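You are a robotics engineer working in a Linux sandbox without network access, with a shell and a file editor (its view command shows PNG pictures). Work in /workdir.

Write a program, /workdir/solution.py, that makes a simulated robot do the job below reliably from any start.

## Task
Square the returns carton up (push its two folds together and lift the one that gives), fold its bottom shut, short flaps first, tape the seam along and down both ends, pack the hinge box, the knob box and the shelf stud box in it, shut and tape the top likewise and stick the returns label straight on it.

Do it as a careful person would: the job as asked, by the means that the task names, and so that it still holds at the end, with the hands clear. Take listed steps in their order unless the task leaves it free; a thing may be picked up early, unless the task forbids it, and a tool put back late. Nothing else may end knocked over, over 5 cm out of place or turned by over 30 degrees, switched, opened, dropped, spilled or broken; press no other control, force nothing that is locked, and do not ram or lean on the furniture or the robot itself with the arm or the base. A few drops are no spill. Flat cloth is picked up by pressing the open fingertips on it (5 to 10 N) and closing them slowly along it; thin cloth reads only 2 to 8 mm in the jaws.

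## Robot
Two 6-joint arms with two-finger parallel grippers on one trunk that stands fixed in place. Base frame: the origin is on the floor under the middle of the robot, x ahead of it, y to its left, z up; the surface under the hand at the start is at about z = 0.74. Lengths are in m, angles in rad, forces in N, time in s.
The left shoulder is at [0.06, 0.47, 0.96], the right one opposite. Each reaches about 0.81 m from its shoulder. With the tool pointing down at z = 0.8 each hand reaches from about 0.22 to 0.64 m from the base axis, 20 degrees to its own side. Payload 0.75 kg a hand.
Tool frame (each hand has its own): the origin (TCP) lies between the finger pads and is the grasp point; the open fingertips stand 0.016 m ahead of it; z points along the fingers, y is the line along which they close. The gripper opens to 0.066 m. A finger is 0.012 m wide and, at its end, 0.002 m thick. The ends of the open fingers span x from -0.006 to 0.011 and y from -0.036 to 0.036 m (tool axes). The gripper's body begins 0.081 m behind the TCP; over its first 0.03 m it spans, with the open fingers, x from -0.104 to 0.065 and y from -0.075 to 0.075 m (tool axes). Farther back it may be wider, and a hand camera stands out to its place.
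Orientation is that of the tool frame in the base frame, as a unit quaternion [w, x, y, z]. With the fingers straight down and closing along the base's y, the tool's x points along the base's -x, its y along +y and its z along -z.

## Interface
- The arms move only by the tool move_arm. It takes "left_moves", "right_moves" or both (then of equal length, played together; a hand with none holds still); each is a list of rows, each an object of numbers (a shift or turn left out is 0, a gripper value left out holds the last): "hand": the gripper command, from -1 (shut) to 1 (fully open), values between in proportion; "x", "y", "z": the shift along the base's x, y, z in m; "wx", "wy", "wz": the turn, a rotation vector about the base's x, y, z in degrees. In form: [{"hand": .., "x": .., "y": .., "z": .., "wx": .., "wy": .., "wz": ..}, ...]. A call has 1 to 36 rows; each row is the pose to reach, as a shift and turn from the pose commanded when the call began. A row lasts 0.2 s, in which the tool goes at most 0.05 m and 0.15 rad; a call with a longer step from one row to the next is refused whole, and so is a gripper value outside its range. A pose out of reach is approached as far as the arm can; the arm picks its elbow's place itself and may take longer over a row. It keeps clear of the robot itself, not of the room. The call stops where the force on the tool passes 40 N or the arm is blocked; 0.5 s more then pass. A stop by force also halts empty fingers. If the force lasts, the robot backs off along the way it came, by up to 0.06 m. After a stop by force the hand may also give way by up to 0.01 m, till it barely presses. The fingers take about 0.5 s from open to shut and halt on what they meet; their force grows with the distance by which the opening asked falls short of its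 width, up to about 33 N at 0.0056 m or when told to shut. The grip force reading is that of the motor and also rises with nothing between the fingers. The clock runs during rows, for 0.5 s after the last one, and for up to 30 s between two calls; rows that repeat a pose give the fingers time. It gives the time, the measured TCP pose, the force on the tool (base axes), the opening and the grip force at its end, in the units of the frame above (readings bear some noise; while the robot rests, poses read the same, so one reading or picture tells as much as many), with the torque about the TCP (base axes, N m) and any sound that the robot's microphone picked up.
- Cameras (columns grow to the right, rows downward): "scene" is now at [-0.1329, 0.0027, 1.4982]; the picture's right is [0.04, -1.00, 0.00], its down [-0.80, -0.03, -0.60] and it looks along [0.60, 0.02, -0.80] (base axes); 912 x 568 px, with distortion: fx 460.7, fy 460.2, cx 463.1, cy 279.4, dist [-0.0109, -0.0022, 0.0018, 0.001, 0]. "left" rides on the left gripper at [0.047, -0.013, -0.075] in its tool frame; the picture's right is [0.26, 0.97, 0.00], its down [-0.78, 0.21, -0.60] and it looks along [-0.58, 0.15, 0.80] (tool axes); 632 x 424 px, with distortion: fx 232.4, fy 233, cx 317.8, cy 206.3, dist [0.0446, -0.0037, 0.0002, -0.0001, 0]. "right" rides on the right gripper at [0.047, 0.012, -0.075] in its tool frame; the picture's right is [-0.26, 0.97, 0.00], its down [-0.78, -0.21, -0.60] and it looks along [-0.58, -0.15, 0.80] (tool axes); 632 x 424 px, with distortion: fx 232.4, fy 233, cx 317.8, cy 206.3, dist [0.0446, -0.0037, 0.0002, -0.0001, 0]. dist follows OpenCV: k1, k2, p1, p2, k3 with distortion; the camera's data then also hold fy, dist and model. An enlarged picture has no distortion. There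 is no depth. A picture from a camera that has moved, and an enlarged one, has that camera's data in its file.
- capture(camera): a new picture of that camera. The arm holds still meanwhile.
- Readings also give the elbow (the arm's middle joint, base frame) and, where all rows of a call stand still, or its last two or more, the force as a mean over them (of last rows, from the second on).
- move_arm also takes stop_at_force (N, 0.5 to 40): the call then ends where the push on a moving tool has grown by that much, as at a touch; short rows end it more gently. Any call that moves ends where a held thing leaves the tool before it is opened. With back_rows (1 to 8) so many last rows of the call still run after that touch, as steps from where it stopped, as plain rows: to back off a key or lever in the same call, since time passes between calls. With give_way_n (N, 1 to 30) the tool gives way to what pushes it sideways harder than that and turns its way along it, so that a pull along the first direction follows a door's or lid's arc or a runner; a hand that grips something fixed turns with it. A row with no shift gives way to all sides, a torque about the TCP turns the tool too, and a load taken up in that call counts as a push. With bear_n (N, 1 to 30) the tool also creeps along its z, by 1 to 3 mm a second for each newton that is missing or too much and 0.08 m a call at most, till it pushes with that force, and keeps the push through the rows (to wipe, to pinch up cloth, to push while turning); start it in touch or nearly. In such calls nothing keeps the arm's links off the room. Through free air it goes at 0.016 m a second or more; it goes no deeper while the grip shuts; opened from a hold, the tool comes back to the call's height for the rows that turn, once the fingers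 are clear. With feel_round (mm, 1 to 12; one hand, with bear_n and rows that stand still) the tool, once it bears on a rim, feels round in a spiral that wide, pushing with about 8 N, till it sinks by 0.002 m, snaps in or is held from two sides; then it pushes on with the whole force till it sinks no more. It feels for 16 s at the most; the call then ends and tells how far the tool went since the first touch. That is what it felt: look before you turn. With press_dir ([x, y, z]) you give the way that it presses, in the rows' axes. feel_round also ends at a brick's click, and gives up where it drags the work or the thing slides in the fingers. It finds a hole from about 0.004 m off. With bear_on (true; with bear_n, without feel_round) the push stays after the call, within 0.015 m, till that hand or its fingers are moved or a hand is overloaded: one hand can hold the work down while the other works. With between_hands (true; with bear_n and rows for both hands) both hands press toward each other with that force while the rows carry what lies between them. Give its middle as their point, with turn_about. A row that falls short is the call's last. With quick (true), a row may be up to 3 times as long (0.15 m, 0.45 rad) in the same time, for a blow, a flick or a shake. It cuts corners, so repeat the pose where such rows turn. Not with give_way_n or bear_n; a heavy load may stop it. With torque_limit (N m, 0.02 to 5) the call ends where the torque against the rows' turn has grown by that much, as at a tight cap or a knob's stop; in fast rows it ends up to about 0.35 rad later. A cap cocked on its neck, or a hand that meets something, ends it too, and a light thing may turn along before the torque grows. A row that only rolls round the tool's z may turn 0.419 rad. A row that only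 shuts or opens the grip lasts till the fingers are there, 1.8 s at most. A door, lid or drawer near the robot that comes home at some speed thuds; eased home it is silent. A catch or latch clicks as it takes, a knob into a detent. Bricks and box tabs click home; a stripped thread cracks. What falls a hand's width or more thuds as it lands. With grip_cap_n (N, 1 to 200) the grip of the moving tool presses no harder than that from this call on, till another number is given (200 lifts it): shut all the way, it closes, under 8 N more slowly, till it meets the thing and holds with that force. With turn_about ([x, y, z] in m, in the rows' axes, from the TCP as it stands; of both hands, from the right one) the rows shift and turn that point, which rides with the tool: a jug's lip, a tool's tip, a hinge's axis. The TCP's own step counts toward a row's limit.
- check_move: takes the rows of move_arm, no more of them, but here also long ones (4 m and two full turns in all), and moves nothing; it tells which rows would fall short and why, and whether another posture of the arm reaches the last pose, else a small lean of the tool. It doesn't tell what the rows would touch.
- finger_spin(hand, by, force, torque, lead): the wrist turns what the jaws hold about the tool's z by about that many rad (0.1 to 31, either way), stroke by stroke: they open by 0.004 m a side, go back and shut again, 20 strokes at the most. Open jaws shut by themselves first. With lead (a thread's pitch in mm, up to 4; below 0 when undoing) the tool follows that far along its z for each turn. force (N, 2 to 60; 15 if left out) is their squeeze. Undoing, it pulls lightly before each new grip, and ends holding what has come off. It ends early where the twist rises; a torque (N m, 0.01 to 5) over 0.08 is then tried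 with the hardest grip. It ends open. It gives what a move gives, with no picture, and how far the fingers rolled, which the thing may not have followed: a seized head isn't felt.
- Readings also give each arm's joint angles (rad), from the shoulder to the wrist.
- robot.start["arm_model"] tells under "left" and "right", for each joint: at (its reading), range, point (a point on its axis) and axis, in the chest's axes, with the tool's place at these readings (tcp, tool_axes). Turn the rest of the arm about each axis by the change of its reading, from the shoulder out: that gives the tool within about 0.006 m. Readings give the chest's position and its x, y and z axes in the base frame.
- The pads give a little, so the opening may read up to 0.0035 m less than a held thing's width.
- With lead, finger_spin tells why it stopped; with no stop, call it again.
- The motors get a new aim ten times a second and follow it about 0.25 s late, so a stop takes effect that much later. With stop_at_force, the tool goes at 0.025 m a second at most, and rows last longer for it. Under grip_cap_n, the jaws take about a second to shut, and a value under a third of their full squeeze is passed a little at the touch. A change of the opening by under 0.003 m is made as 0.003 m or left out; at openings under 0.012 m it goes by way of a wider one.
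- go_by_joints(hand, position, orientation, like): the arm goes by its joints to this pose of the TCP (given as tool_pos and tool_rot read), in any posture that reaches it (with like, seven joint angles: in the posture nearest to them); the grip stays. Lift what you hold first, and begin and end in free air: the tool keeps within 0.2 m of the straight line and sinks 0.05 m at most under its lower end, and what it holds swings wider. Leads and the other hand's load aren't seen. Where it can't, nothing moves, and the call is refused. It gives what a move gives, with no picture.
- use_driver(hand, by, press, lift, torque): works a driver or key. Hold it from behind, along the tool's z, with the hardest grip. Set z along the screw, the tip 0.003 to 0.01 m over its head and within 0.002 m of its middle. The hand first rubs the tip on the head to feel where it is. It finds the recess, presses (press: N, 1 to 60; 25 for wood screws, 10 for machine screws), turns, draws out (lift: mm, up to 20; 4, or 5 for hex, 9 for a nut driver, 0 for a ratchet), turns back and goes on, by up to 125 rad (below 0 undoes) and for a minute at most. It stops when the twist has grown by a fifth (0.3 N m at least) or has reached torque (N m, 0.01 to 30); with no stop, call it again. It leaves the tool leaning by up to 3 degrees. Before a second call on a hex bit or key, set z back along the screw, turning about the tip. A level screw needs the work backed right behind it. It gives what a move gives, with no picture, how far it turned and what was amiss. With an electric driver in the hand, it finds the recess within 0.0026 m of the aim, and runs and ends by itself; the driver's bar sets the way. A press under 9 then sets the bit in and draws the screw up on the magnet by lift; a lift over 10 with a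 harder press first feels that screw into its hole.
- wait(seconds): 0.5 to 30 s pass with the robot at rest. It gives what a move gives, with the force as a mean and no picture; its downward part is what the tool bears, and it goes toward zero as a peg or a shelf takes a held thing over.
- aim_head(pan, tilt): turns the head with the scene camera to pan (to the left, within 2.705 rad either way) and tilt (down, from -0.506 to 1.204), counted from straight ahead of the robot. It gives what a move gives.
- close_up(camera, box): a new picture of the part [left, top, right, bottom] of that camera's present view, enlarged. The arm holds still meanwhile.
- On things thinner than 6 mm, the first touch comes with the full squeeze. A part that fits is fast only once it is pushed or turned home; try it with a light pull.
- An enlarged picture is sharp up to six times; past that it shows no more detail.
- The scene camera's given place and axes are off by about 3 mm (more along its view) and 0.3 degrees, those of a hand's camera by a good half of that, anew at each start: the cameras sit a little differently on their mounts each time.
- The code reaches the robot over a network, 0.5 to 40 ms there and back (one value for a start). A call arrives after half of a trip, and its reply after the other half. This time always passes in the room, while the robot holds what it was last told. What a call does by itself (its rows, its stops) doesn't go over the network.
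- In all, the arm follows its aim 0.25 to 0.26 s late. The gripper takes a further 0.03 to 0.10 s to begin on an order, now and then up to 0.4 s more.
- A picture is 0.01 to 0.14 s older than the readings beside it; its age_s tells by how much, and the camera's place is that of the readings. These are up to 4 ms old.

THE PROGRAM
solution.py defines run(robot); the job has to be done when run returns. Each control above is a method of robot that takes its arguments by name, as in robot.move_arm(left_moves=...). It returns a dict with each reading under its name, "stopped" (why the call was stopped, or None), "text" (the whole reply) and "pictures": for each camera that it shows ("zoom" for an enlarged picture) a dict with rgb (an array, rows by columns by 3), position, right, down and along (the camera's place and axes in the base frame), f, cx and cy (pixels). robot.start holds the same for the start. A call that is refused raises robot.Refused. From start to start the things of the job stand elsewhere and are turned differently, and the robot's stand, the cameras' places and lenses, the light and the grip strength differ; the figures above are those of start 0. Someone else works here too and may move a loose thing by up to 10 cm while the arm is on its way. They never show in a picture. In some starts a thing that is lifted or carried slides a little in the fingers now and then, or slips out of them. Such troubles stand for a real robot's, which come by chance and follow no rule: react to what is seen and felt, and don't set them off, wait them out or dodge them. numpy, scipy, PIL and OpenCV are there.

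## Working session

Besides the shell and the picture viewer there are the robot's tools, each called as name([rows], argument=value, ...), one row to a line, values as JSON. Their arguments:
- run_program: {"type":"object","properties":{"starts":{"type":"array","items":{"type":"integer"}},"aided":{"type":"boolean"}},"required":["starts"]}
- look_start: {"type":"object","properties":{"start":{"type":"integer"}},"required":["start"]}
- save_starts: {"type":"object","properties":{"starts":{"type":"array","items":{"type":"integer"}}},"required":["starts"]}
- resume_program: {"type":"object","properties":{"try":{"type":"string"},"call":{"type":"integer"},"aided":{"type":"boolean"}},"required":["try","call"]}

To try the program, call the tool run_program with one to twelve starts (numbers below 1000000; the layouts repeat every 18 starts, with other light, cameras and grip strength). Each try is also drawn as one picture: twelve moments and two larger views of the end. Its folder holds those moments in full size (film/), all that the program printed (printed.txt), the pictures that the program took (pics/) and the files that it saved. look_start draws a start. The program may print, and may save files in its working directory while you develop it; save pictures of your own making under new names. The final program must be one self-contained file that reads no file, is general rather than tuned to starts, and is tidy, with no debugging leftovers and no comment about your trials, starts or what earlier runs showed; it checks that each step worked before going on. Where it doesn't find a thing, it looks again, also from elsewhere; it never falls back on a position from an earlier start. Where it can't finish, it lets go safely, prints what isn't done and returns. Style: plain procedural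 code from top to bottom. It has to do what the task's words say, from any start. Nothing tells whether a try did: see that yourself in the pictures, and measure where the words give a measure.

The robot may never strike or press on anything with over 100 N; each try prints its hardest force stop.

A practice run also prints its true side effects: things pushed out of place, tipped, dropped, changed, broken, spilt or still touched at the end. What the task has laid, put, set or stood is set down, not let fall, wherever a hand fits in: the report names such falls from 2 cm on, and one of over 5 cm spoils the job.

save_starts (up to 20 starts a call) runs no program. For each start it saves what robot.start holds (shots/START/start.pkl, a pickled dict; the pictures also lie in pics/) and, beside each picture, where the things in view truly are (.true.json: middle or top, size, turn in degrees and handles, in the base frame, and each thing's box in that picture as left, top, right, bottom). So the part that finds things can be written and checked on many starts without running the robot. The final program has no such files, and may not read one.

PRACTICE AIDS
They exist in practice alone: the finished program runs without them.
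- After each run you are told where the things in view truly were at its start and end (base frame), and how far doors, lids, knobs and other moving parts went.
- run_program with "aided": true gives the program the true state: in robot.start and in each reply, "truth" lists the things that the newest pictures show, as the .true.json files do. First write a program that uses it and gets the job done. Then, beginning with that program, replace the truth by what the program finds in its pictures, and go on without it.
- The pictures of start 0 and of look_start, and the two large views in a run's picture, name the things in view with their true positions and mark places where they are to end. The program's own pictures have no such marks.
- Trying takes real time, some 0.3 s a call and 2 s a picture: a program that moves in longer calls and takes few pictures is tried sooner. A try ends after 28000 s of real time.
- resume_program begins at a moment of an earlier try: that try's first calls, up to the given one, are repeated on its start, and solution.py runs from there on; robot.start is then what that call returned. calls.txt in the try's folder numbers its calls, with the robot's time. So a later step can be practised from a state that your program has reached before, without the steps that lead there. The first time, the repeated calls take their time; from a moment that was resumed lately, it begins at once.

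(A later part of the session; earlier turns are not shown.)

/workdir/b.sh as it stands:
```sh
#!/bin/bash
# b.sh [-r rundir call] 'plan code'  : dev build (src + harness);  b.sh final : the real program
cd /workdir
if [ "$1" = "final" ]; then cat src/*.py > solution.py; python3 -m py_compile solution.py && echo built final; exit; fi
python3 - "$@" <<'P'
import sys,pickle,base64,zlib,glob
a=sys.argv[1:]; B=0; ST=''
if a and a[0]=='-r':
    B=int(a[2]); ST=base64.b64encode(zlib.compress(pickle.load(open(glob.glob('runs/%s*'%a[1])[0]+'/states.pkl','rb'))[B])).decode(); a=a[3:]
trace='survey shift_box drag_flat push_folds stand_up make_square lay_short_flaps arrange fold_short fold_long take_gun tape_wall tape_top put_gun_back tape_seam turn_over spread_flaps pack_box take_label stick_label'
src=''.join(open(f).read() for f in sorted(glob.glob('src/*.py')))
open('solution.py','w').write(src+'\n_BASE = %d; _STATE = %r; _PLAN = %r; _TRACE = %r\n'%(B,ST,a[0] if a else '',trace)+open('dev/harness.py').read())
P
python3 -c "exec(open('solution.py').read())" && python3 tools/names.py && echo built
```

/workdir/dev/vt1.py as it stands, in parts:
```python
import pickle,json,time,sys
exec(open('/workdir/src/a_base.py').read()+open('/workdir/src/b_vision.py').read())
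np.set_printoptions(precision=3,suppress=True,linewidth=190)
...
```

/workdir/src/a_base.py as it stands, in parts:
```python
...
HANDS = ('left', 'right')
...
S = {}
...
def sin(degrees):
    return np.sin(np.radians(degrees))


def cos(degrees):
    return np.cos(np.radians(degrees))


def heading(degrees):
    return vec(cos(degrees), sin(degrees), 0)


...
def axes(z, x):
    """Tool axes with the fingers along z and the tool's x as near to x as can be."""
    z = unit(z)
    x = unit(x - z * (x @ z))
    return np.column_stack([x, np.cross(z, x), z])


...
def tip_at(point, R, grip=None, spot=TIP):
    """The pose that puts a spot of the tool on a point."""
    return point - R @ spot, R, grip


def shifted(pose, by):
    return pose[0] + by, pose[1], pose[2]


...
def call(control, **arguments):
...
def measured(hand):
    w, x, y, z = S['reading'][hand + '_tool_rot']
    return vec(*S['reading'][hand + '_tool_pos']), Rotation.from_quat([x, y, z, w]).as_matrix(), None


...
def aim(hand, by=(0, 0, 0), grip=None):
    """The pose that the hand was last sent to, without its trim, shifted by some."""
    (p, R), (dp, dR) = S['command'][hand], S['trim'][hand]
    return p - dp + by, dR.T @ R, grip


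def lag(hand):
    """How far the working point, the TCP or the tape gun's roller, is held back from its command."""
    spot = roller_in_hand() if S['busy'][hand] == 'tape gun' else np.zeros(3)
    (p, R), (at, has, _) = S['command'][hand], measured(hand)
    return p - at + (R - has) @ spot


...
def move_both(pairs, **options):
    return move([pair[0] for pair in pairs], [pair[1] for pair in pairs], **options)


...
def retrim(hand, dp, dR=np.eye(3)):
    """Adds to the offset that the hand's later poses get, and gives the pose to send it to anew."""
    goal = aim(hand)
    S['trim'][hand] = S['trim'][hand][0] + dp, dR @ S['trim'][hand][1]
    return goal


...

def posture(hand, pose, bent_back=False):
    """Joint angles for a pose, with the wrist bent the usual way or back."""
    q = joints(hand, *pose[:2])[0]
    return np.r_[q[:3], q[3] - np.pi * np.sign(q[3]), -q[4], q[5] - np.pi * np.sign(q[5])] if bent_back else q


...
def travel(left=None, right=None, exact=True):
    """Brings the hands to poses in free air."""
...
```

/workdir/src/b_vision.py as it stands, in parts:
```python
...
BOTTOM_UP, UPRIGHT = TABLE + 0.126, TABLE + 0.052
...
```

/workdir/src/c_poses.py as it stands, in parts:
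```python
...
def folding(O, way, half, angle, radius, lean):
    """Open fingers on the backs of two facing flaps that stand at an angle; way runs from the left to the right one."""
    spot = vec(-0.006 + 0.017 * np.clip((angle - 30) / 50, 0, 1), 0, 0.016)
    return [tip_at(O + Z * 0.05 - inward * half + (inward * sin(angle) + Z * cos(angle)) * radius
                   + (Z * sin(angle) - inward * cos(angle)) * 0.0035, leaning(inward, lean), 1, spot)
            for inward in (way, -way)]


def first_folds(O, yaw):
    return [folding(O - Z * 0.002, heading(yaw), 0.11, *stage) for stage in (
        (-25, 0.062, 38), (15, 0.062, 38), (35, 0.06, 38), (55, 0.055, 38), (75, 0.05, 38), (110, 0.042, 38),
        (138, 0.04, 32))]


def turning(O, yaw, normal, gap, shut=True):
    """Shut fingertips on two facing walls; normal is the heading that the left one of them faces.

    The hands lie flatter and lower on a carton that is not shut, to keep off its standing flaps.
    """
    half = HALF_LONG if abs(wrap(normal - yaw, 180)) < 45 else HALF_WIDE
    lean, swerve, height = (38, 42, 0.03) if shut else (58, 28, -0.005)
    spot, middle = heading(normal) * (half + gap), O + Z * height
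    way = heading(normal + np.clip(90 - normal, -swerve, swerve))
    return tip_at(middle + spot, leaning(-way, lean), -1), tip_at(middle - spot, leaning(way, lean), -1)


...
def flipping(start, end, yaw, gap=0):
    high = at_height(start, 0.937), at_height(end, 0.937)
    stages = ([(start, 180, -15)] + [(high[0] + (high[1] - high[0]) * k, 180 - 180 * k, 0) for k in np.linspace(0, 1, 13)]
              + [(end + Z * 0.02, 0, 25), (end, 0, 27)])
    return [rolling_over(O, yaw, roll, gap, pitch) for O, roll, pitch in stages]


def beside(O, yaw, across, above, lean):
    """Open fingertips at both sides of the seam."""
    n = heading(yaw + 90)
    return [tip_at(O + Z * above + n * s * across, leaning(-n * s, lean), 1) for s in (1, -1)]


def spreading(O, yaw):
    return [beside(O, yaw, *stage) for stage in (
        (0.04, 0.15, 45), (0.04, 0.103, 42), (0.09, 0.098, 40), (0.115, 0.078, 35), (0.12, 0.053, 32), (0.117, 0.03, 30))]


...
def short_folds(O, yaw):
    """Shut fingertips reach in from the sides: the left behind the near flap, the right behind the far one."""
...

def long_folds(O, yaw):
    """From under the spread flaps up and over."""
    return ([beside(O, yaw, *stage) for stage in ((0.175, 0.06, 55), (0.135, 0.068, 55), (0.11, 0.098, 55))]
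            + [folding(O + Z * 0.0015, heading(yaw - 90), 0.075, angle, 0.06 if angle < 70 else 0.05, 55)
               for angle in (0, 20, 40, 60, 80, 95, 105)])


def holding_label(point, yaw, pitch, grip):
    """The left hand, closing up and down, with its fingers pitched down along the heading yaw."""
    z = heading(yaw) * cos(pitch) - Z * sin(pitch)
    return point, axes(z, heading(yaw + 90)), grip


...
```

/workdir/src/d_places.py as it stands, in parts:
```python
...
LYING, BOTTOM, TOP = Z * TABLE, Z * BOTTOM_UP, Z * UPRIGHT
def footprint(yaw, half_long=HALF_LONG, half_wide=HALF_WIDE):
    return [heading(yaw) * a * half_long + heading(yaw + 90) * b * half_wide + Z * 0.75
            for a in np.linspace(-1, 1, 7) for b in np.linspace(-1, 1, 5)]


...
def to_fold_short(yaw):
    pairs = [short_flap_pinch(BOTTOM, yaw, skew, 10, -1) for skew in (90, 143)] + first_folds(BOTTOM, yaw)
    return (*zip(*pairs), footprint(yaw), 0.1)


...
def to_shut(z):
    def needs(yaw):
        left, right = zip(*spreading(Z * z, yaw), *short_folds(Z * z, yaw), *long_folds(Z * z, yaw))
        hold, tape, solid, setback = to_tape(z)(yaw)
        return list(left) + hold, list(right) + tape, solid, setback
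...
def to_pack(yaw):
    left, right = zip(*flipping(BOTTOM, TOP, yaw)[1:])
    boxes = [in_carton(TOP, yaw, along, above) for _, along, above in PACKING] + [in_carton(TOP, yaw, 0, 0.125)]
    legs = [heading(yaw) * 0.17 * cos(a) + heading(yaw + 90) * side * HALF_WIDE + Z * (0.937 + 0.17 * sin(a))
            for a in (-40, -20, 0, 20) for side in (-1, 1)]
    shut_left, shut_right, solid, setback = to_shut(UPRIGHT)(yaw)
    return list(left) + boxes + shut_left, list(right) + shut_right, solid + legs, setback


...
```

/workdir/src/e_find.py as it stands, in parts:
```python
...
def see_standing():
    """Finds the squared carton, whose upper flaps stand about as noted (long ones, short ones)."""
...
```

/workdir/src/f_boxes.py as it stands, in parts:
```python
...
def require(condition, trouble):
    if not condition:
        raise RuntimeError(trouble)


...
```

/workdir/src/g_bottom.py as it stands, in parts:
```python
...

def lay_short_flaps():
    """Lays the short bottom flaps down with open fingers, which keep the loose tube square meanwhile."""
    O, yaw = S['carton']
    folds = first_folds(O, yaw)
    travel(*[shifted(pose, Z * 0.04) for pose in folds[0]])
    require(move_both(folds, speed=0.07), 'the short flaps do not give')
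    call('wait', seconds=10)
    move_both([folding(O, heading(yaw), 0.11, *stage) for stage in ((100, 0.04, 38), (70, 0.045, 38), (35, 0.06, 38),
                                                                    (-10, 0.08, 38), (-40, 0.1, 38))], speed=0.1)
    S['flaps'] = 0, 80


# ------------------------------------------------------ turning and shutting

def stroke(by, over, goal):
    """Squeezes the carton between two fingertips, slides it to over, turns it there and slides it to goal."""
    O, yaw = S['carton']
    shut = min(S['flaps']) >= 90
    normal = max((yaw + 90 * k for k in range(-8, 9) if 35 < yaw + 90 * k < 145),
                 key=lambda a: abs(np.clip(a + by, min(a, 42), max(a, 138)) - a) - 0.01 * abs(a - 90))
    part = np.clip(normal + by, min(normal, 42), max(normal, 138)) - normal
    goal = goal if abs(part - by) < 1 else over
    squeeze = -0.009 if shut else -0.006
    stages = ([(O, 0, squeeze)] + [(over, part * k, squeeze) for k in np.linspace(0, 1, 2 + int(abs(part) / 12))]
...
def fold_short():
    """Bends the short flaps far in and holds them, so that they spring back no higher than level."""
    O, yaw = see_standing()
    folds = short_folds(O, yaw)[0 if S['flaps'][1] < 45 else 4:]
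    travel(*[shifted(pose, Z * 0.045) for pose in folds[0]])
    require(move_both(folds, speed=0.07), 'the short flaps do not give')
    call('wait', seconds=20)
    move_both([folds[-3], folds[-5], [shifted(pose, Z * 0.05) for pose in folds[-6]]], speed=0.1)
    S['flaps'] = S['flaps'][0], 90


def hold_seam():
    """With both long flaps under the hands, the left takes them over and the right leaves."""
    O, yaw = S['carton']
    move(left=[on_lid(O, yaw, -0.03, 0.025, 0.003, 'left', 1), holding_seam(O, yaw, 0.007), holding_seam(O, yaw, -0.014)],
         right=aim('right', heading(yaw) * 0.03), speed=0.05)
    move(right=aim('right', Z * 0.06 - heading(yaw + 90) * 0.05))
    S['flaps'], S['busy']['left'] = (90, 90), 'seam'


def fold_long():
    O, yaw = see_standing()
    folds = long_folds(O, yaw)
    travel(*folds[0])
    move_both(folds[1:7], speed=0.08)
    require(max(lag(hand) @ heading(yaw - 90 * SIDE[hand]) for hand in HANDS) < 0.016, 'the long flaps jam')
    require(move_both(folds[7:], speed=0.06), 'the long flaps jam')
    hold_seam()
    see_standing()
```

resume_program(try="078_start0", call=147, aided=true)

```text
start 0: the program ran to its end; ended at 329 s after 36 calls; force stops 0; side effects: rt carton is still touched; rt carton back is still touched; rt carton back bottom is still touched; rt carton front bottom is still touched; picture: runs/081_start0/film.png
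truly, at the start (base frame, m): returns carton middle [0.375, -0.132, 0.742], turned -90.0 degrees; hinge box middle [0.338, 0.208, 0.759], turned -56.0 degrees; returns carton inside top [0.331, -0.133, 0.818], turned -90.0 degrees; knob box middle [0.325, 0.058, 0.759], turned 24.0 degrees; shelf stud box middle [0.531, 0.038, 0.754], turned 117.0 degrees; returns label middle [0.523, 0.204, 0.815], turned -117.0 degrees; returns carton left wall middle [0.375, -0.097, 0.748], turned to 2.0 degrees (shut 90.0, open 0.0); returns carton left bottom flap middle [0.29, -0.098, 0.748], turned to 0.0 degrees (shut 90.0, open 0.0); returns carton front bottom flap middle [0.287, -0.133, 0.742], turned to 0.0 degrees (shut 90.0, open 0.0); label feeder middle [0.546, 0.193, 0.777], turned -117.0 degrees; returns carton left top flap middle [0.46, -0.097, 0.748], turned to 0.0 degrees (shut 90.0, open 0.0); returns carton front top flap middle [0.464, -0.132, 0.742], turned to 0.0 degrees (shut 90.0, open 0.0); returns carton back wall middle [0.376, -0.282, 0.751], turned to 178.0 degrees (shut 90.0, open 0.0); returns carton back bottom flap middle [0.288, -0.283, 0.751], turned to 0.0 degrees (shut 90.0, open 0.0); returns carton back top flap middle [0.465, -0.282, 0.751], turned to 0.0 degrees (shut 90.0, open 0.0)
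truly, at the end (base frame, m): returns carton middle [0.37, -0.137, 0.887], turned -21.0 degrees; hinge box middle [0.337, 0.245, 0.759], turned -151.0 degrees; returns carton inside top [0.399, -0.062, 0.925], turned -21.0 degrees; knob box middle [0.294, 0.341, 0.759], turned -150.0 degrees; shelf stud box middle [0.593, 0.322, 0.754], turned 149.0 degrees; returns label middle [0.523, 0.204, 0.815], turned -117.0 degrees; returns carton front bottom flap middle [0.363, -0.153, 0.969], turned to -39.1 degrees (shut 90.0, open 0.0); returns carton back bottom flap middle [0.438, 0.02, 0.959], turned to -16.0 degrees (shut 90.0, open 0.0); returns carton back wall middle [0.432, 0.003, 0.873], turned to 92.6 degrees (shut 90.0, open 0.0); returns carton right bottom flap middle [0.472, -0.088, 0.932], turned to 82.5 degrees (shut 90.0, open 0.0); returns carton left bottom flap middle [0.333, -0.038, 0.927], turned to 88.6 degrees (shut 90.0, open 0.0); returns carton right wall middle [0.505, -0.108, 0.881], turned to 87.4 degrees (shut 90.0, open 0.0); returns carton front top flap middle [0.368, -0.145, 0.799], turned to 0.3 degrees (shut 90.0, open 0.0); returns carton back top flap middle [0.428, -0.009, 0.785], turned to 6.3 degrees (shut 90.0, open 0.0); returns carton left wall middle [0.297, -0.026, 0.879], turned to 87.4 degrees (shut 90.0, open 0.0); returns carton right top flap middle [0.503, -0.116, 0.796], turned to -1.2 degrees (shut 90.0, open 0.0)
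truly, parts that move: returns carton left wall turns from 90 (shut) to 0 (open) degrees: 2 at the start, 2 to 93.4 on the way, 87.4 at the end; returns carton left bottom flap turns from 90 (shut) to 0 (open) degrees: 0 at the start, -1.4 to 146.7 on the way, 88.6 at the end; returns carton front bottom flap turns from 90 (shut) to 0 (open) degrees: 0 at the start, -102 to 0.1 on the way, -39.1 at the end; returns carton left top flap turns from 90 (shut) to 0 (open) degrees: 0 at the start, -1.3 to 0 on the way, -1.3 at the end; returns carton front top flap turns from 90 (shut) to 0 (open) degrees: 0 at the start, -1.5 to 1.8 on the way, 0.3 at the end; returns carton back wall turns from 90 (shut) to 0 (open) degrees: 178 at the start, 86.6 to 178 on the way, 92.6 at the end; returns carton back bottom flap turns from 90 (shut) to 0 (open) degrees: 0 at the start, -46.4 to 0.7 on the way, -16 at the end; returns carton back top flap turns from 90 (shut) to 0 (open) degrees: 0 at the start, 0 to 18.2 on the way, 6.3 at the end

   choose to_turn [ 0.39 -0.06] 0 28
   choose to_shut [ 0.38 -0.07] -10 30
   carton #158 [ 0.402 -0.062] -44.9 [ 1.  2. 77. 82.] m0.95 err [ 2. -2.] 0.1  th87.4 lb=78 rb=62 
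   carton #163 [ 0.392 -0.073] -15.7 [ 1.  3. 81. 85.] m0.97 err [-1. -1.] 0.3  th87.4 lb=78 rb=62 
MARK 163 arrange t=276 real=49 O[ 0.393 -0.071  0.866] y-16.0 t[-0. -0. -1.] th87.4 lb=78 rb=62 
MARK 169 spread_flaps t=288 real=60 O[ 0.378 -0.089  0.866] y-20.0 t[-0. -0. -1.] th87.7 bb=-22 bt=6 fb=-56 lb=77 rb=62 
   carton #170 [ 0.375 -0.096] -20.5 [-47. -26.  79.  73.] m0.93 err [-3. -7.] -0.5  th87.7 bb=-22 bt=6 fb=-56 lb=77 rb=62 
MARK 176 fold_short t=318 real=97 O[ 0.376 -0.087  0.866] y-18.0 t[-0. -0. -1.] th88.7 bb=-22 bt=6 fb=-56 lb=89 rb=83 
   carton #177 [ 0.374 -0.094] -18.9 [-46. -24.  84.  84.] m0.93 err [-2. -7.] -0.9  th88.7 bb=-22 bt=6 fb=-56 lb=89 rb=83 
    th88.7 bb=-22 bt=6 fb=-56 lb=89 rb=83  #178 l[0.438 0.083 0.945] lag[ -3   2 -10] F[ 1 -1  2] o66 r[ 0.31  -0.271  0.934] lag[ 3 -1  1] F[1 1 2] o66
    th88.7 bb=-22 bt=6 fb=-56 lb=89 rb=83  #179 l[0.437 0.085 0.934] lag[-4  1 -8] F[ 2 -1  1] o66 r[ 0.31  -0.272  0.931] lag[ 7 -1  5] F[-3  0  1] o66
    th88.7 bb=-22 bt=6 fb=-56 lb=89 rb=83  #180 l[0.436 0.085 0.933] lag[-4  1 -8] F[1 0 0] o66 r[ 0.314 -0.272  0.933] lag[6 0 7] F[-2  1  0] o66
   STOP #181 stopped in row 14 (left hand): the arm was blocked (hand on something outside); the commanded pose is now the measured one
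    th87.4 bb=-16 bt=6 fb=-39 lb=89 rb=82  #181 l[0.462 0.009 0.936] lag[0 0 0] F[ 4 -1 -2] o66 r[ 0.383 -0.165  0.948] lag[0 0 0] F[3 1 0] o66
   STOP #182 stopped in row 10 (left hand): the arm was blocked (hand on something outside); the commanded pose is now the measured one
    th87.4 bb=-16 bt=6 fb=-39 lb=89 rb=82  #182 l[0.468 0.012 0.934] lag[0 0 0] F[-2  4 -1] o66 r[ 0.387 -0.162  0.944] lag[0 0 0] F[ 1 -2  0] o66
  File "<string>", line 1, in <module>
  File "solution.py", line 1646, in g
    r = f(*a, **k)
  File "solution.py", line 1519, in fold_long
    require(move_both(folds[7:], speed=0.06), 'the long flaps jam')
    ~~~~~~~^^^^^^^^^^^^^^^^^^^^^^^^^^^^^^^^^^^^^^^^^^^^^^^^^^^^^^^^
  File "solution.py", line 1165, in require
    raise RuntimeError(trouble)
RuntimeError: the long flaps jam

   at error #182 l[0.468 0.012 0.934] lag[0 0 0] F[-2  4 -1] o66 r[ 0.387 -0.162  0.944] lag[0 0 0] F[ 1 -2  0] o66
MARK 182 error t=329 real=111 O[ 0.401 -0.067  0.88 ] y-21.0 t[-0.  -0.1 -1. ] th87.4 bb=-16 bt=6 fb=-39 lb=89 rb=82
```

View /workdir/runs/081_start0/film.png

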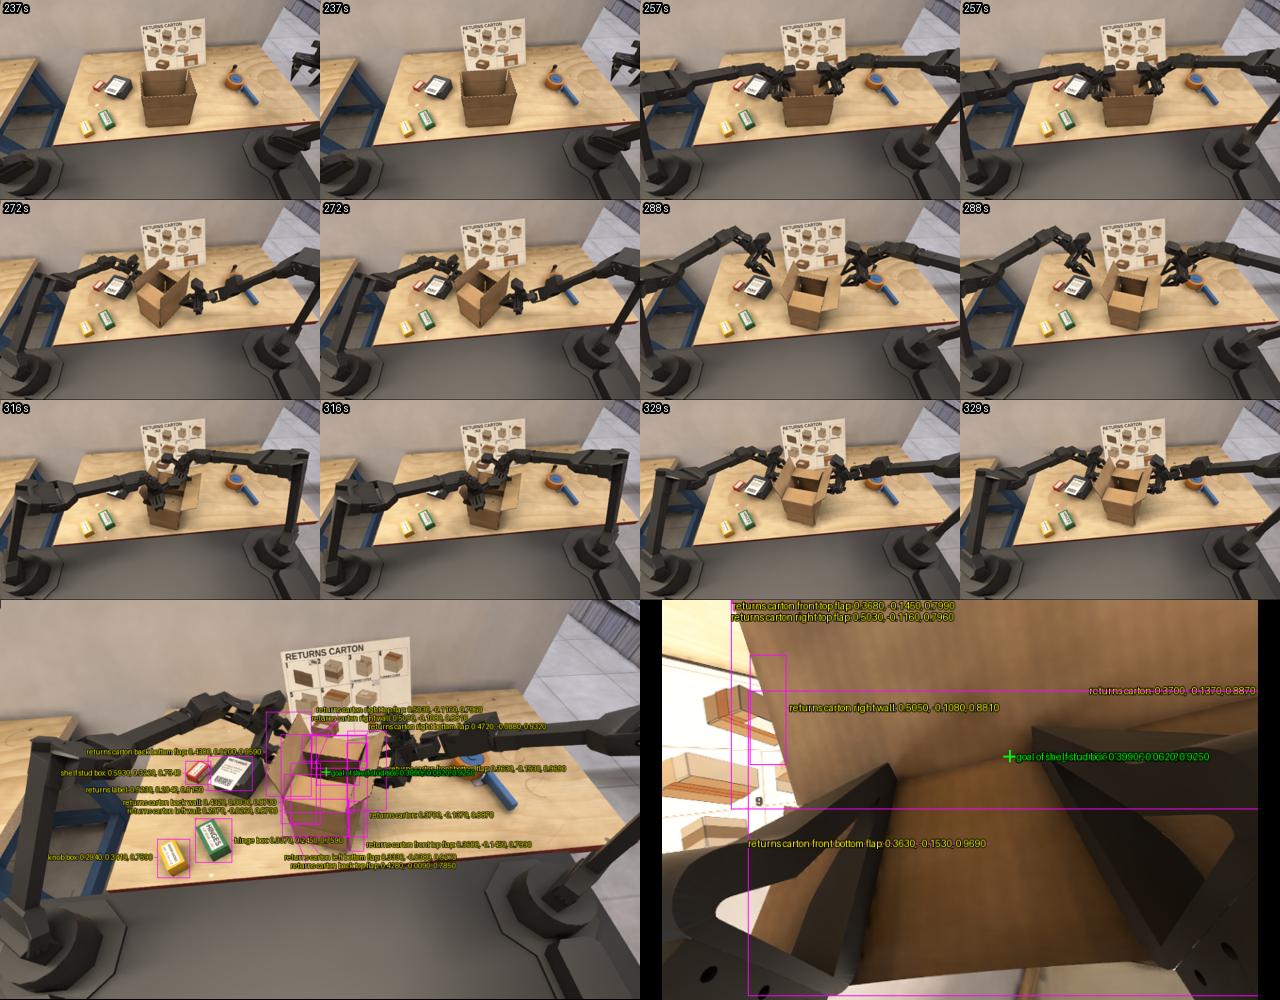

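```bash
cd /workdir && head -5 runs/081_start0/printed.txt | cut -c1-200; grep -E "MARK|th[0-9]" runs/079_start0/printed.txt | cut -c1-170 | head -12
```

```text
MARK 153 lay_short_flaps t=260 real=28 O[ 0.35  -0.072  0.866] y-93.0 t[-0. -0. -1.] th88.6 lb=78 rb=62 
   carton #154 [ 0.353 -0.074] -93.1 [ 1.  3. 80. 80.] m0.98 err [ 3. -2.] -0.1  th88.6 lb=78 rb=62 
   choose to_turn [ 0.39 -0.06] 0 28
   choose to_shut [ 0.38 -0.07] -10 30
   carton #158 [ 0.402 -0.062] -44.9 [ 1.  2. 77. 82.] m0.95 err [ 2. -2.] 0.1  th87.4 lb=78 rb=62 
    th93.4  #149 l[0.359 0.081 1.02 ] lag[ 0 -1 -3] F[-3  3 -1] o66 r[ 0.351 -0.23   1.014] lag[0 2 4] F[0 0 3] o66
    th93.4  #150 l[0.363 0.08  1.02 ] lag[-5  0 -6] F[0 1 0] o66 r[ 0.349 -0.229  1.014] lag[2 4 8] F[-2 -1 -1] o66
    th93.4  #151 l[0.36  0.079 1.015] lag[-6  2 -3] F[ 2 -1  1] o66 r[ 0.351 -0.228  1.016] lag[ 3  4 10] F[-2 -2 -1] o66
    th91.2 lb=105 rb=102  #152 l[0.365 0.002 0.929] lag[-12   5 -27] F[ 0  1 13] o66 r[ 0.36  -0.145  0.927] lag[ -5  -3 -11] F[-2 -2 14] o66
    th91.2 lb=128 rb=124  #153 l[0.364 0.013 0.924] lag[-11  11 -37] F[-1 -1 17] o66 r[ 0.36  -0.156  0.92 ] lag[ -5  -9 -20] F[-4  0 18] o66
    th91.2 lb=140 rb=135  #155 l[0.366 0.017 0.923] lag[-14  10 -40] F[-1  2 18] o66 r[ 0.362 -0.16   0.918] lag[ -7  -8 -22] F[-4 -2 22] o66
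    th91.2 lb=142 rb=137  #157 l[0.368 0.016 0.921] lag[-16  16 -45] F[ 6 -8 23] o66 r[ 0.364 -0.161  0.917] lag[ -9 -14 -27] F[-3  0 26] o66
```

```bash
cd /workdir && python3 - <<'P'
p='src/c_poses.py'; s=open(p).read()
s=s.replace('''def turning(O, yaw, normal''','''def deep_folds(O, yaw):
    """Shut fingertips push the short flaps on, down between the standing long ones and out toward their walls."""
    u, n = heading(yaw), heading(yaw + 90)
    return [[tip_at(O + Z * 0.0475 + n * 0.03 - inward * 0.11 + (inward * sin(angle) + Z * cos(angle)) * radius
                    + (Z * sin(angle) - inward * cos(angle)) * 0.005, axes(n * 0.32 + inward * slant - Z, -n), -1)
             for inward in (u, -u)] for angle, radius, slant in (
        (40, 0.055, 0.35), (70, 0.05, 0.35), (95, 0.047, 0.32), (120, 0.043, 0.24), (145, 0.04, 0.12), (170, 0.04, 0.03))]


def closing(O, yaw, angle):
    """Open fingers on the backs of both long flaps."""
    return folding(O + Z * 0.001, heading(yaw - 90), 0.075, angle, np.interp(angle, (0, 95), (0.064, 0.046)), 55)


def turning(O, yaw, normal''')
a=s.index("def long_folds"); b=s.index("def holding_label")
s=s[:a]+'''def long_folds(O, yaw):
    """The long flaps are taken from outside, those of the top from below, as they have been spread."""
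    start = ([closing(O, yaw, -45)] if O[2] == BOTTOM_UP else
             [beside(O, yaw, *stage) for stage in ((0.175, 0.06, 55), (0.135, 0.068, 55), (0.11, 0.098, 55))])
    return start + [closing(O, yaw, angle) for angle in (0, 20, 35, 50, 65, 80, 95, 105)]


'''+s[b:]
open(p,'w').write(s)
p='src/d_places.py'; s=open(p).read()
s=s.replace("+ first_folds(BOTTOM, yaw)\n    return (*zip(*pairs), footprint(yaw), 0.1)","\n    return (*zip(*pairs, *first_folds(BOTTOM, yaw), *deep_folds(BOTTOM, yaw)), footprint(yaw), 0.1)").replace("(90, 143)] \n","(90, 143)]\n")
s=s.replace("zip(*spreading(Z * z, yaw), *short_folds(Z * z, yaw), *long_folds(Z * z, yaw))","zip(*long_folds(Z * z, yaw))")
s=s.replace("zip(*flipping(BOTTOM, TOP, yaw)[1:])","zip(*flipping(BOTTOM, TOP, yaw)[1:], *spreading(TOP, yaw), *short_folds(TOP, yaw))")
open(p,'w').write(s)
p='src/g_bottom.py'; s=open(p).read()
a=s.index("def lay_short_flaps"); b=s.index("# ------------------------------------------------------ turning and")
s=s[:a]+'''def lay_short_flaps():
    """Lays the short bottom flaps down with open fingers, which keep the loose tube square meanwhile."""
    O, yaw = S['carton']
    folds = first_folds(O, yaw)
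    travel(*[shifted(pose, Z * 0.04) for pose in folds[0]])
    require(move_both(folds, speed=0.07), 'the short flaps do not give')
    call('wait', seconds=5)
    move_both([folding(O, heading(yaw), 0.11, *stage) for stage in ((100, 0.04, 38), (70, 0.045, 38), (35, 0.06, 38),
                                                                    (-10, 0.08, 38))], speed=0.1)
    S['flaps'] = 0, 70


def sink_short_flaps():
    """Bends the short bottom flaps far in and holds them, so that they spring back no higher than level."""
    folds = deep_folds(*see_standing())
    travel(*[shifted(pose, Z * 0.03) for pose in folds[0]])
    require(move_both(folds, speed=0.06), 'the short flaps do not give')
    call('wait', seconds=20)
    move_both([folds[3], folds[1], [shifted(pose, Z * 0.04) for pose in folds[0]]], speed=0.1)
    S['flaps'] = 0, 90


'''+s[b:]
s=s.replace("move_both(folds[1:7], speed=0.08)","move_both(folds[1:-5], speed=0.06)").replace("move_both(folds[7:], speed=0.06)","move_both(folds[-5:], speed=0.06)")
s=s.replace("folds = short_folds(O, yaw)[0 if S['flaps'][1] < 45 else 4:]","folds = short_folds(O, yaw)")
open(p,'w').write(s)
P
sed -i "s/lay_short_flaps arrange/lay_short_flaps sink_short_flaps arrange/" b.sh
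python3 dev/pl3.py 0 7 9 12; ./b.sh -r 081 153 'V["verbose"]=2; sink_short_flaps(); V["verbose"]=0; arrange(to_shut(BOTTOM_UP), SEAM_YAWS); V["verbose"]=2; fold_long(); V["verbose"]=0; peek()'
```

```text
 0 sq 37,-21,-90:33 st 36,-21,-90:27 sh 35, -9,-90:25 tO 39, -6,0:28 B 39, -6,-10:40 tB 39, -6,0:40 P 36, -4,10:22 tU 36, -4,0:27 T 36, -4,-10:40 L 42, -4,-10:29 3.1s
 7 sq 47,-21,-90:27 st 45,-15,-90:25 sh 46, -2,-90:30 tO 46,  0,0:12 B 47, -1,-20:25 tB 47,  0,0:21 P 43,  3,-20:15 tU 44,  3,0:25 T 44,  0,-10:25 L 44,  0,-10:25 2.4s
 9 sq 36,-30,-100: 9 st 34,-22,-90:25 sh 35, -9,-90:25 tO 36, -8,0:-7 B 35,-10,-30: 9 tB 36,-11,0:20 P 31, -6,0:-4 tU 34,-10,0:17 T 32, -8,-10: 5 L 40, -7,-10: 9 2.4s
12 sq 46,-27,-80:26 st 41,-18,-90:26 sh 41, -6,-90:25 tO 42, -9,0:10 B 43,-10,-10:27 tB 42, -9,0:14 P 38,  0,-20: 9 tU 40,-10,0:28 T 40,-10,-10:30 L 42,-10,-10:29 2.5s
built
```

resume_program(try="081_start0", call=153, aided=true)

```text
start 0: the program ran to its end; ended at 315 s after 22 calls; force stops 0; side effects: rt carton back bottom is still touched; rt carton front bottom is still touched; picture: runs/082_start0/film.png
truly, at the start (base frame, m): returns carton middle [0.375, -0.132, 0.742], turned -90.0 degrees; hinge box middle [0.338, 0.208, 0.759], turned -56.0 degrees; returns carton inside top [0.331, -0.133, 0.818], turned -90.0 degrees; knob box middle [0.325, 0.058, 0.759], turned 24.0 degrees; shelf stud box middle [0.531, 0.038, 0.754], turned 117.0 degrees; returns label middle [0.523, 0.204, 0.815], turned -117.0 degrees; returns carton left wall middle [0.375, -0.097, 0.748], turned to 2.0 degrees (shut 90.0, open 0.0); returns carton left bottom flap middle [0.29, -0.098, 0.748], turned to 0.0 degrees (shut 90.0, open 0.0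); returns carton front bottom flap middle [0.287, -0.133, 0.742], turned to 0.0 degrees (shut 90.0, open 0.0); label feeder middle [0.546, 0.193, 0.777], turned -117.0 degrees; returns carton left top flap middle [0.46, -0.097, 0.748], turned to 0.0 degrees (shut 90.0, open 0.0); returns carton front top flap middle [0.464, -0.132, 0.742], turned to 0.0 degrees (shut 90.0, open 0.0); returns carton back wall middle [0.376, -0.282, 0.751], turned to 178.0 degrees (shut 90.0, open 0.0); returns carton back bottom flap middle [0.288, -0.283, 0.751], turned to 0.0 degrees (shut 90.0, open 0.0); returns carton back top flap middle [0.465, -0.282, 0.751], turned to 0.0 degrees (shut 90.0, open 0.0)
truly, at the end (base frame, m): returns carton middle [0.37, -0.131, 0.866], turned -16.0 degrees; hinge box middle [0.337, 0.245, 0.759], turned -151.0 degrees; returns carton inside top [0.392, -0.057, 0.911], turned -16.0 degrees; knob box middle [0.294, 0.341, 0.759], turned -150.0 degrees; shelf stud box middle [0.593, 0.322, 0.754], turned 149.0 degrees; returns label middle [0.523, 0.204, 0.815], turned -117.0 degrees; returns carton front bottom flap middle [0.373, -0.12, 0.954], turned to 17.3 degrees (shut 90.0, open 0.0); returns carton back bottom flap middle [0.417, 0.006, 0.954], turned to 13.9 degrees (shut 90.0, open 0.0); returns carton back wall middle [0.42, 0.015, 0.866], turned to 92.6 degrees (shut 90.0, open 0.0); returns carton right bottom flap middle [0.466, -0.077, 0.912], turned to 91.8 degrees (shut 90.0, open 0.0); returns carton left bottom flap middle [0.324, -0.038, 0.911], turned to 93.2 degrees (shut 90.0, open 0.0); returns carton right wall middle [0.502, -0.09, 0.866], turned to 87.4 degrees (shut 90.0, open 0.0); returns carton left wall middle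 [0.288, -0.026, 0.866], turned to 87.4 degrees (shut 90.0, open 0.0); returns carton front top flap middle [0.37, -0.13, 0.778], turned to 0.8 degrees (shut 90.0, open 0.0); returns carton back top flap middle [0.42, 0.014, 0.778], turned to 1.0 degrees (shut 90.0, open 0.0); returns carton right top flap middle [0.503, -0.09, 0.782], turned to -1.2 degrees (shut 90.0, open 0.0)
truly, parts that move: returns carton left wall turns from 90 (shut) to 0 (open) degrees: 2 at the start, 2 to 93.4 on the way, 87.4 at the end; returns carton left bottom flap turns from 90 (shut) to 0 (open) degrees: 0 at the start, -1.4 to 153.2 on the way, 93.2 at the end; returns carton front bottom flap turns from 90 (shut) to 0 (open) degrees: 0 at the start, 0 to 17.3 on the way, 17.3 at the end; returns carton left top flap turns from 90 (shut) to 0 (open) degrees: 0 at the start, -1.3 to 0 on the way, -1.3 at the end; returns carton front top flap turns from 90 (shut) to 0 (open) degrees: 0 at the start, 0 to 1.8 on the way, 0.8 at the end; returns carton back wall turns from 90 (shut) to 0 (open) degrees: 178 at the start, 86.6 to 178 on the way, 92.6 at the end; returns carton back bottom flap turns from 90 (shut) to 0 (open) degrees: 0 at the start, -0.4 to 13.9 on the way, 13.9 at the end; returns carton back top flap turns from 90 (shut) to 0 (open) degrees: 0 at the start, -0.6 to 1.5 on the way, 1 at the end
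 err [ 3. -2.] 0.1  th88.6 lb=78 rb=62 
    th88.6 lb=78 rb=62  #155 l[0.387 0.004 1.009] lag[-5  4 -5] F[ 2 -1  2] o0 r[ 0.375 -0.159  0.998] lag[-1  1  6] F[0 0 2] o0
    th88.6 lb=78 rb=62  #156 l[0.383 0.008 0.992] lag[-6  4  6] F[ 4 -5  1] o0 r[ 0.374 -0.16   0.997] lag[-2  2 12] F[2 1 0] o0
    th88.6 lb=78 rb=62  #157 l[0.381 0.01  1.   ] lag[-5  3 10] F[ 2 -2 -2] o0 r[ 0.373 -0.159  0.999] lag[-1  3 16] F[2 1 0] o0
    th87.9 lb=153 rb=151  #158 l[0.371 0.014 0.908] lag[  6  13 -12] F[-1 -4  2] o0 r[ 0.365 -0.163  0.901] lag[ 6 -8  1] F[-1  4  2] o0
    th87.9 lb=93 rb=92  #160 l[0.377 0.008 1.006] lag[-1  5 13] F[ 1  0 -3] o0 r[ 0.368 -0.156  1.007] lag[ 4  0 18] F[ 0  1 -2] o0
MARK 160 sink_short_flaps t=292 real=42 O[ 0.347 -0.071  0.866] y-92.0 t[-0. -0. -1.] th87.9 lb=93 rb=92 
   carton #161 [ 0.349 -0.072] -92.2 [ 1.  2. 90. 90.] m0.98 err [ 3. -1.] -0.2  th87.9 lb=93 rb=92 
   choose to_turn [ 0.39 -0.06] 0 28
   choose to_shut [ 0.38 -0.07] -10 30
   carton #165 [ 0.403 -0.057] -44.7 [ 3.  3. 90. 91.] m0.94 err [ 2. -2.] -0.7  th87.4 lb=93 rb=92 
   carton #170 [ 0.392 -0.068] -17.1 [-1.  3. 85. 88.] m0.96 err [-1. -1.] -0.1  th87.4 lb=93 rb=92 
MARK 170 arrange t=310 real=64 O[ 0.394 -0.067  0.866] y-17.0 t[-0. -0. -1.] th87.4 lb=93 rb=92 
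   carton #171 [ 0.393 -0.069] -16.6 [ 0.  2. 85. 92.] m0.96 err [-1. -2.] 0.4  th87.4 lb=93 rb=92 
    th87.4 lb=93 rb=92  #172 l[0.432 0.061 0.968] lag[ 1  4 -4] F[-5  2  1] o66 r[ 0.355 -0.204  0.957] lag[-2  2  7] F[4 0 0] o66
    th87.4 lb=93 rb=92  #173 l[0.434 0.063 0.963] lag[-1  6 -3] F[ 2 -1  1] o66 r[ 0.353 -0.202  0.964] lag[-2  1  8] F[ 3  0 -1] o66
    th87.4 bb=14 fb=17 lb=93 rb=92  #174 l[0.436 0.012 0.97 ] lag[-25 -19  -2] F[-3 10  1] o66 r[ 0.38  -0.139  0.97 ] lag[-6 15  9] F[ -4 -10   4] o66
  File "<string>", line 1, in <module>
  File "solution.py", line 1670, in g
    r = f(*a, **k)
  File "solution.py", line 1542, in fold_long
    require(max(lag(hand) @ heading(yaw - 90 * SIDE[hand]) for hand in HANDS) < 0.016, 'the long flaps jam')
    ~~~~~~~^^^^^^^^^^^^^^^^^^^^^^^^^^^^^^^^^^^^^^^^^^^^^^^^^^^^^^^^^^^^^^^^^^^^^^^^^^^^^^^^^^^^^^^^^^^^^^^^^
  File "solution.py", line 1179, in require
    raise RuntimeError(trouble)
RuntimeError: the long flaps jam

   at error #174 l[0.436 0.012 0.97 ] lag[-25 -19  -2] F[-3 10  1] o66 r[ 0.38  -0.139  0.97 ] lag[-6 15  9] F[ -4 -10   4] o66
MARK 174 error t=315 real=69 O[ 0.394 -0.058  0.866] y-16.0 t[-0. -0. -1.] th87.4 bb=14 fb=17 lb=93 rb=92
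```

```bash
cd /workdir && cut -c1-220 runs/028_start0/printed.txt | tail -14; cut -c1-200 runs/056_start0/printed.txt | tail -8
```

```text
-90 #147 O[ 0.368 -0.039  0.866] u-87 t[-0. -0. -1.] th87.4 lb=96 rb=97  FL [ 5 -3 -1] FR [-2 -2  1] 
-60 #148 O[ 0.369 -0.043  0.866] u-61 t[-0. -0. -1.] th87.4 lb=94 rb=94  FL [ 4 -2 -2] FR [-2 -1  0] 
-30 #149 O[ 0.369 -0.038  0.866] u-29 t[-0. -0. -1.] th87.4 lb=94 rb=94  FL [ 4 -2 -2] FR [-3 -1  1] 
0 #150 O[ 0.373 -0.036  0.866] u2 t[-0. -0. -1.] th87.4 bb=-14 lb=94 rb=94  FL [ 2 -2 -2] FR [-4 -3  1] 
off #151 O[ 0.373 -0.036  0.866] u2 t[-0. -0. -1.] th87.4 bb=-14 lb=94 rb=94  FL [ 3 -2 -2] FR [ 4  1 -3] 
pre #157 O[ 0.373 -0.036  0.866] u2 t[-0. -0. -1.] th87.4 bb=-14 lb=94 rb=94  FL [-3  2  0] FR [1 2 0] 
0 #158 O[ 0.375 -0.041  0.866] u0 t[-0. -0. -1.] th87.4 bb=-14 lb=93 rb=93  FL [-2  4  0] FR [-2 -2 -1] 
20 #159 O[ 0.375 -0.035  0.867] u1 t[-0. -0. -1.] th87.4 bb=8 fb=8 lb=93 rb=93  FL [-3  6  1] FR [-2 -6  0] 
35 #160 O[ 0.376 -0.028  0.866] u1 t[-0. -0. -1.] th87.4 bb=33 bt=3 fb=12 lb=93 rb=93  FL [-3  9  2] FR [-1 -9  2] 
50 #161 O[ 0.378 -0.026  0.866] u0 t[-0. -0. -1.] th87.4 bb=51 bt=2 fb=25 lb=93 rb=93  FL [-4 11  4] FR [ -1 -10   4] 
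65 #162 O[ 0.378 -0.025  0.866] u1 t[-0. -0. -1.] th87.4 bb=65 bt=3 fb=40 lb=93 rb=93  FL [-2  9  4] FR [ 0 -9  5] 
80 #163 O[ 0.379 -0.018  0.866] u1 t[-0. -0. -1.] th87.4 bb=74 bt=7 fb=42 ft=-3 lb=93 rb=93  FL [2 4 6] FR [ 2 -8  9] 
95 #164 O[ 0.378 -0.016  0.866] u2 t[-0. -0. -1.] th87.4 bb=83 bt=8 fb=53 ft=-4 lb=93 rb=92  FL [1 1 4] FR [ 6 -3 12] 
105 #165 O[ 0.378 -0.017  0.866] u2 t[-0. -0. -1.] th87.4 bb=89 bt=7 fb=64 ft=-3 lb=93 rb=92  FL [1 0 5] FR [ 6 -2 11] 
wedge #353 O[ 0.379 -0.021  0.792] u-178 t[-0. -0.  1.] th87.5 bb=90 bt=-65 fb=90 ft=-70 lb=90 lt=95 rt=107  FL [1 1 0] FR [-1 -1  5] 
 #354 O[ 0.382 -0.032  0.792] u-178 t[-0. -0.  1.] th87.5 bb=90 bt=-45 fb=90 ft=-68 lb=90 lt=94 rt=108  FL [-1  4  0] FR [ 1 -1  3] 
 #355 O[ 0.384 -0.036  0.792] u-179 t[-0. -0.  1.] th87.5 bb=90 bt=43 fb=90 ft=-67 lb=90 lt=93 rt=108  FL [-2  7  4] FR [ 0 -1  3] 
left down #356 O[ 0.384 -0.036  0.792] u-179 t[-0. -0.  1.] th87.5 bb=90 bt=84 fb=90 ft=-67 lb=90 lt=93 rt=108  FL [-1  2  7] FR [0 0 2] 
 #357 O[ 0.384 -0.036  0.792] u-179 t[-0. -0.  1.] th87.5 bb=90 bt=85 fb=90 ft=-63 lb=90 lt=89 rt=90  FL [1 2 6] FR [1 2 1] 
right down #358 O[ 0.388 -0.01   0.792] u-176 t[-0. -0.  1.] th87.5 bb=90 bt=89 fb=90 ft=85 lb=90 lt=90 rt=90  FL [-1  1  4] FR [-1 -1  7] 
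press #359 O[ 0.388 -0.011  0.792] u-176 t[-0. -0.  1.] th87.5 bb=90 bt=76 fb=90 ft=86 lb=90 lt=90 rt=89  FL [-5 12 21] FR [ 0 -2  6] 
alone #360 O[ 0.388 -0.011  0.792] u-176 t[-0. -0.  1.] th87.5 bb=90 bt=76 fb=90 ft=77 lb=90 lt=89 rt=89  FL [-4 10 21] FR [ 3  2 -1] 
```

View /workdir/runs/082_start0/film.png

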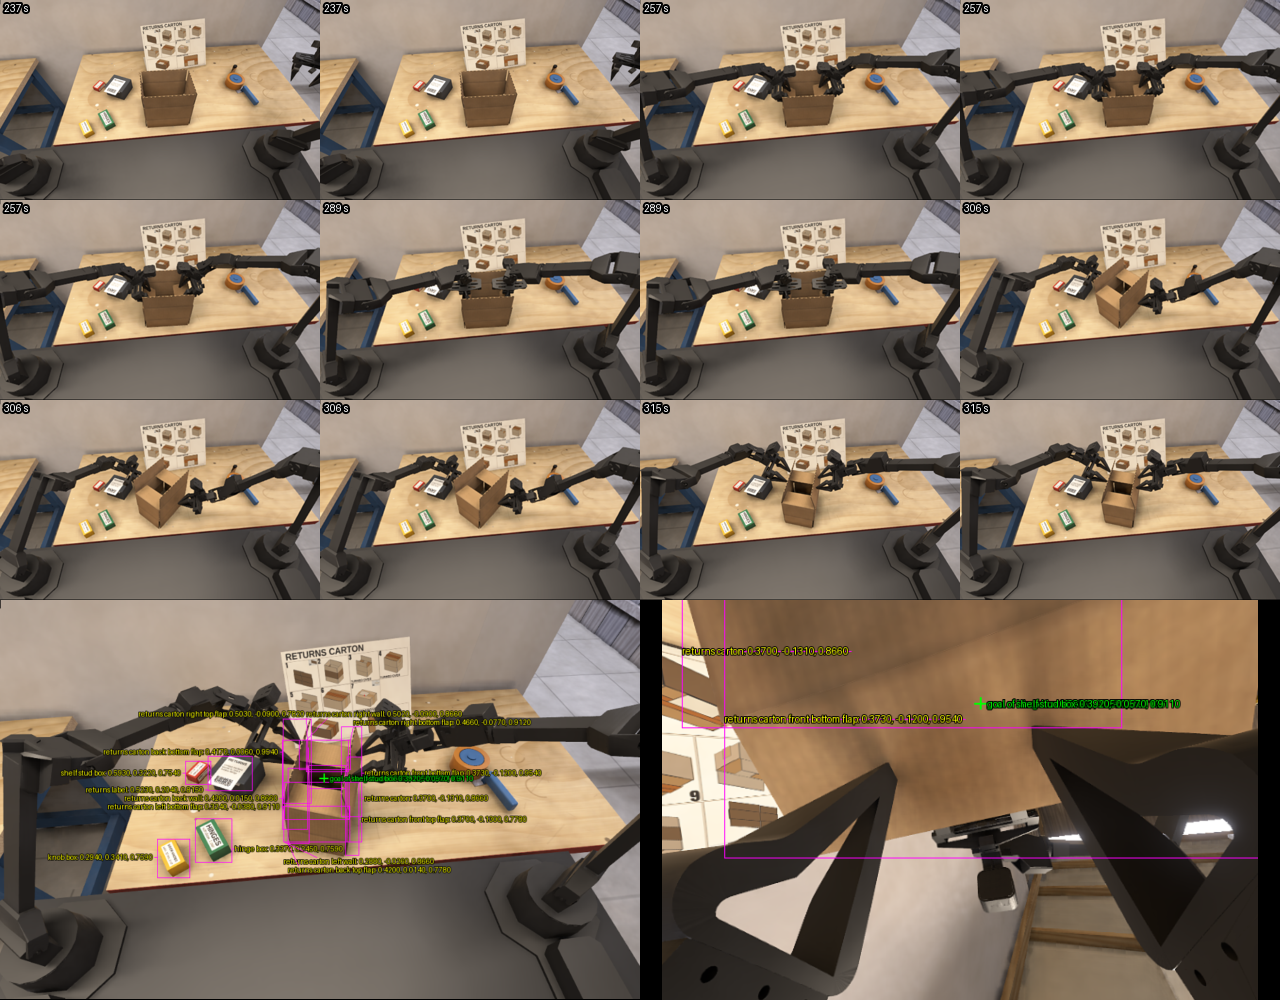

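```bash
cd /workdir
python3 - <<'P'
p='src/a_base.py'; s=open(p).read()
s=s.replace('''def posture(hand''','''def bear_through(pairs, most):
    """Takes both hands through their poses under a load, making up for their give. False if that passes most."""
    for pair in pairs:
        if not move_both([pair], speed=0.06) or max(np.linalg.norm(lag(hand)) for hand in HANDS) > most:
            return False
        for hand in HANDS:
            retrim(hand, 0.7 * (aim(hand)[0] - measured(hand)[0]))
    return True


def posture(hand''',1)
open(p,'w').write(s)
p='src/g_bottom.py'; s=open(p).read()
a=s.index("    move_both(folds[1:-5]"); b=s.index("    hold_seam()\n    see_standing()")
s=s[:a]+"    require(bear_through(folds[1:], 0.055), 'the long flaps jam')\n"+s[b:]
open(p,'w').write(s)
p='src/c_poses.py'; s=open(p).read()
s=s.replace("for angle in (0, 20, 35, 50, 65, 80, 95, 105)]","for angle in (0, 12, 25, 38, 52, 66, 80, 90)]")
open(p,'w').write(s)
P
./b.sh -r 082 170 'V["verbose"]=2; fold_long(); V["verbose"]=1; V["keep"]=1; peek(); take_gun(); O,yaw=S["carton"]
for spot in ((0.07,0.06),(0.14,0.03)):
    travel(right=taping(O,yaw,*spot)); mark("hover"); look(); peek(0.3, lid(O)+heading(yaw)*spot[0]+Z*0.1); look("right"); print(T.get("blue tape gun"))'
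```

```text
built
```

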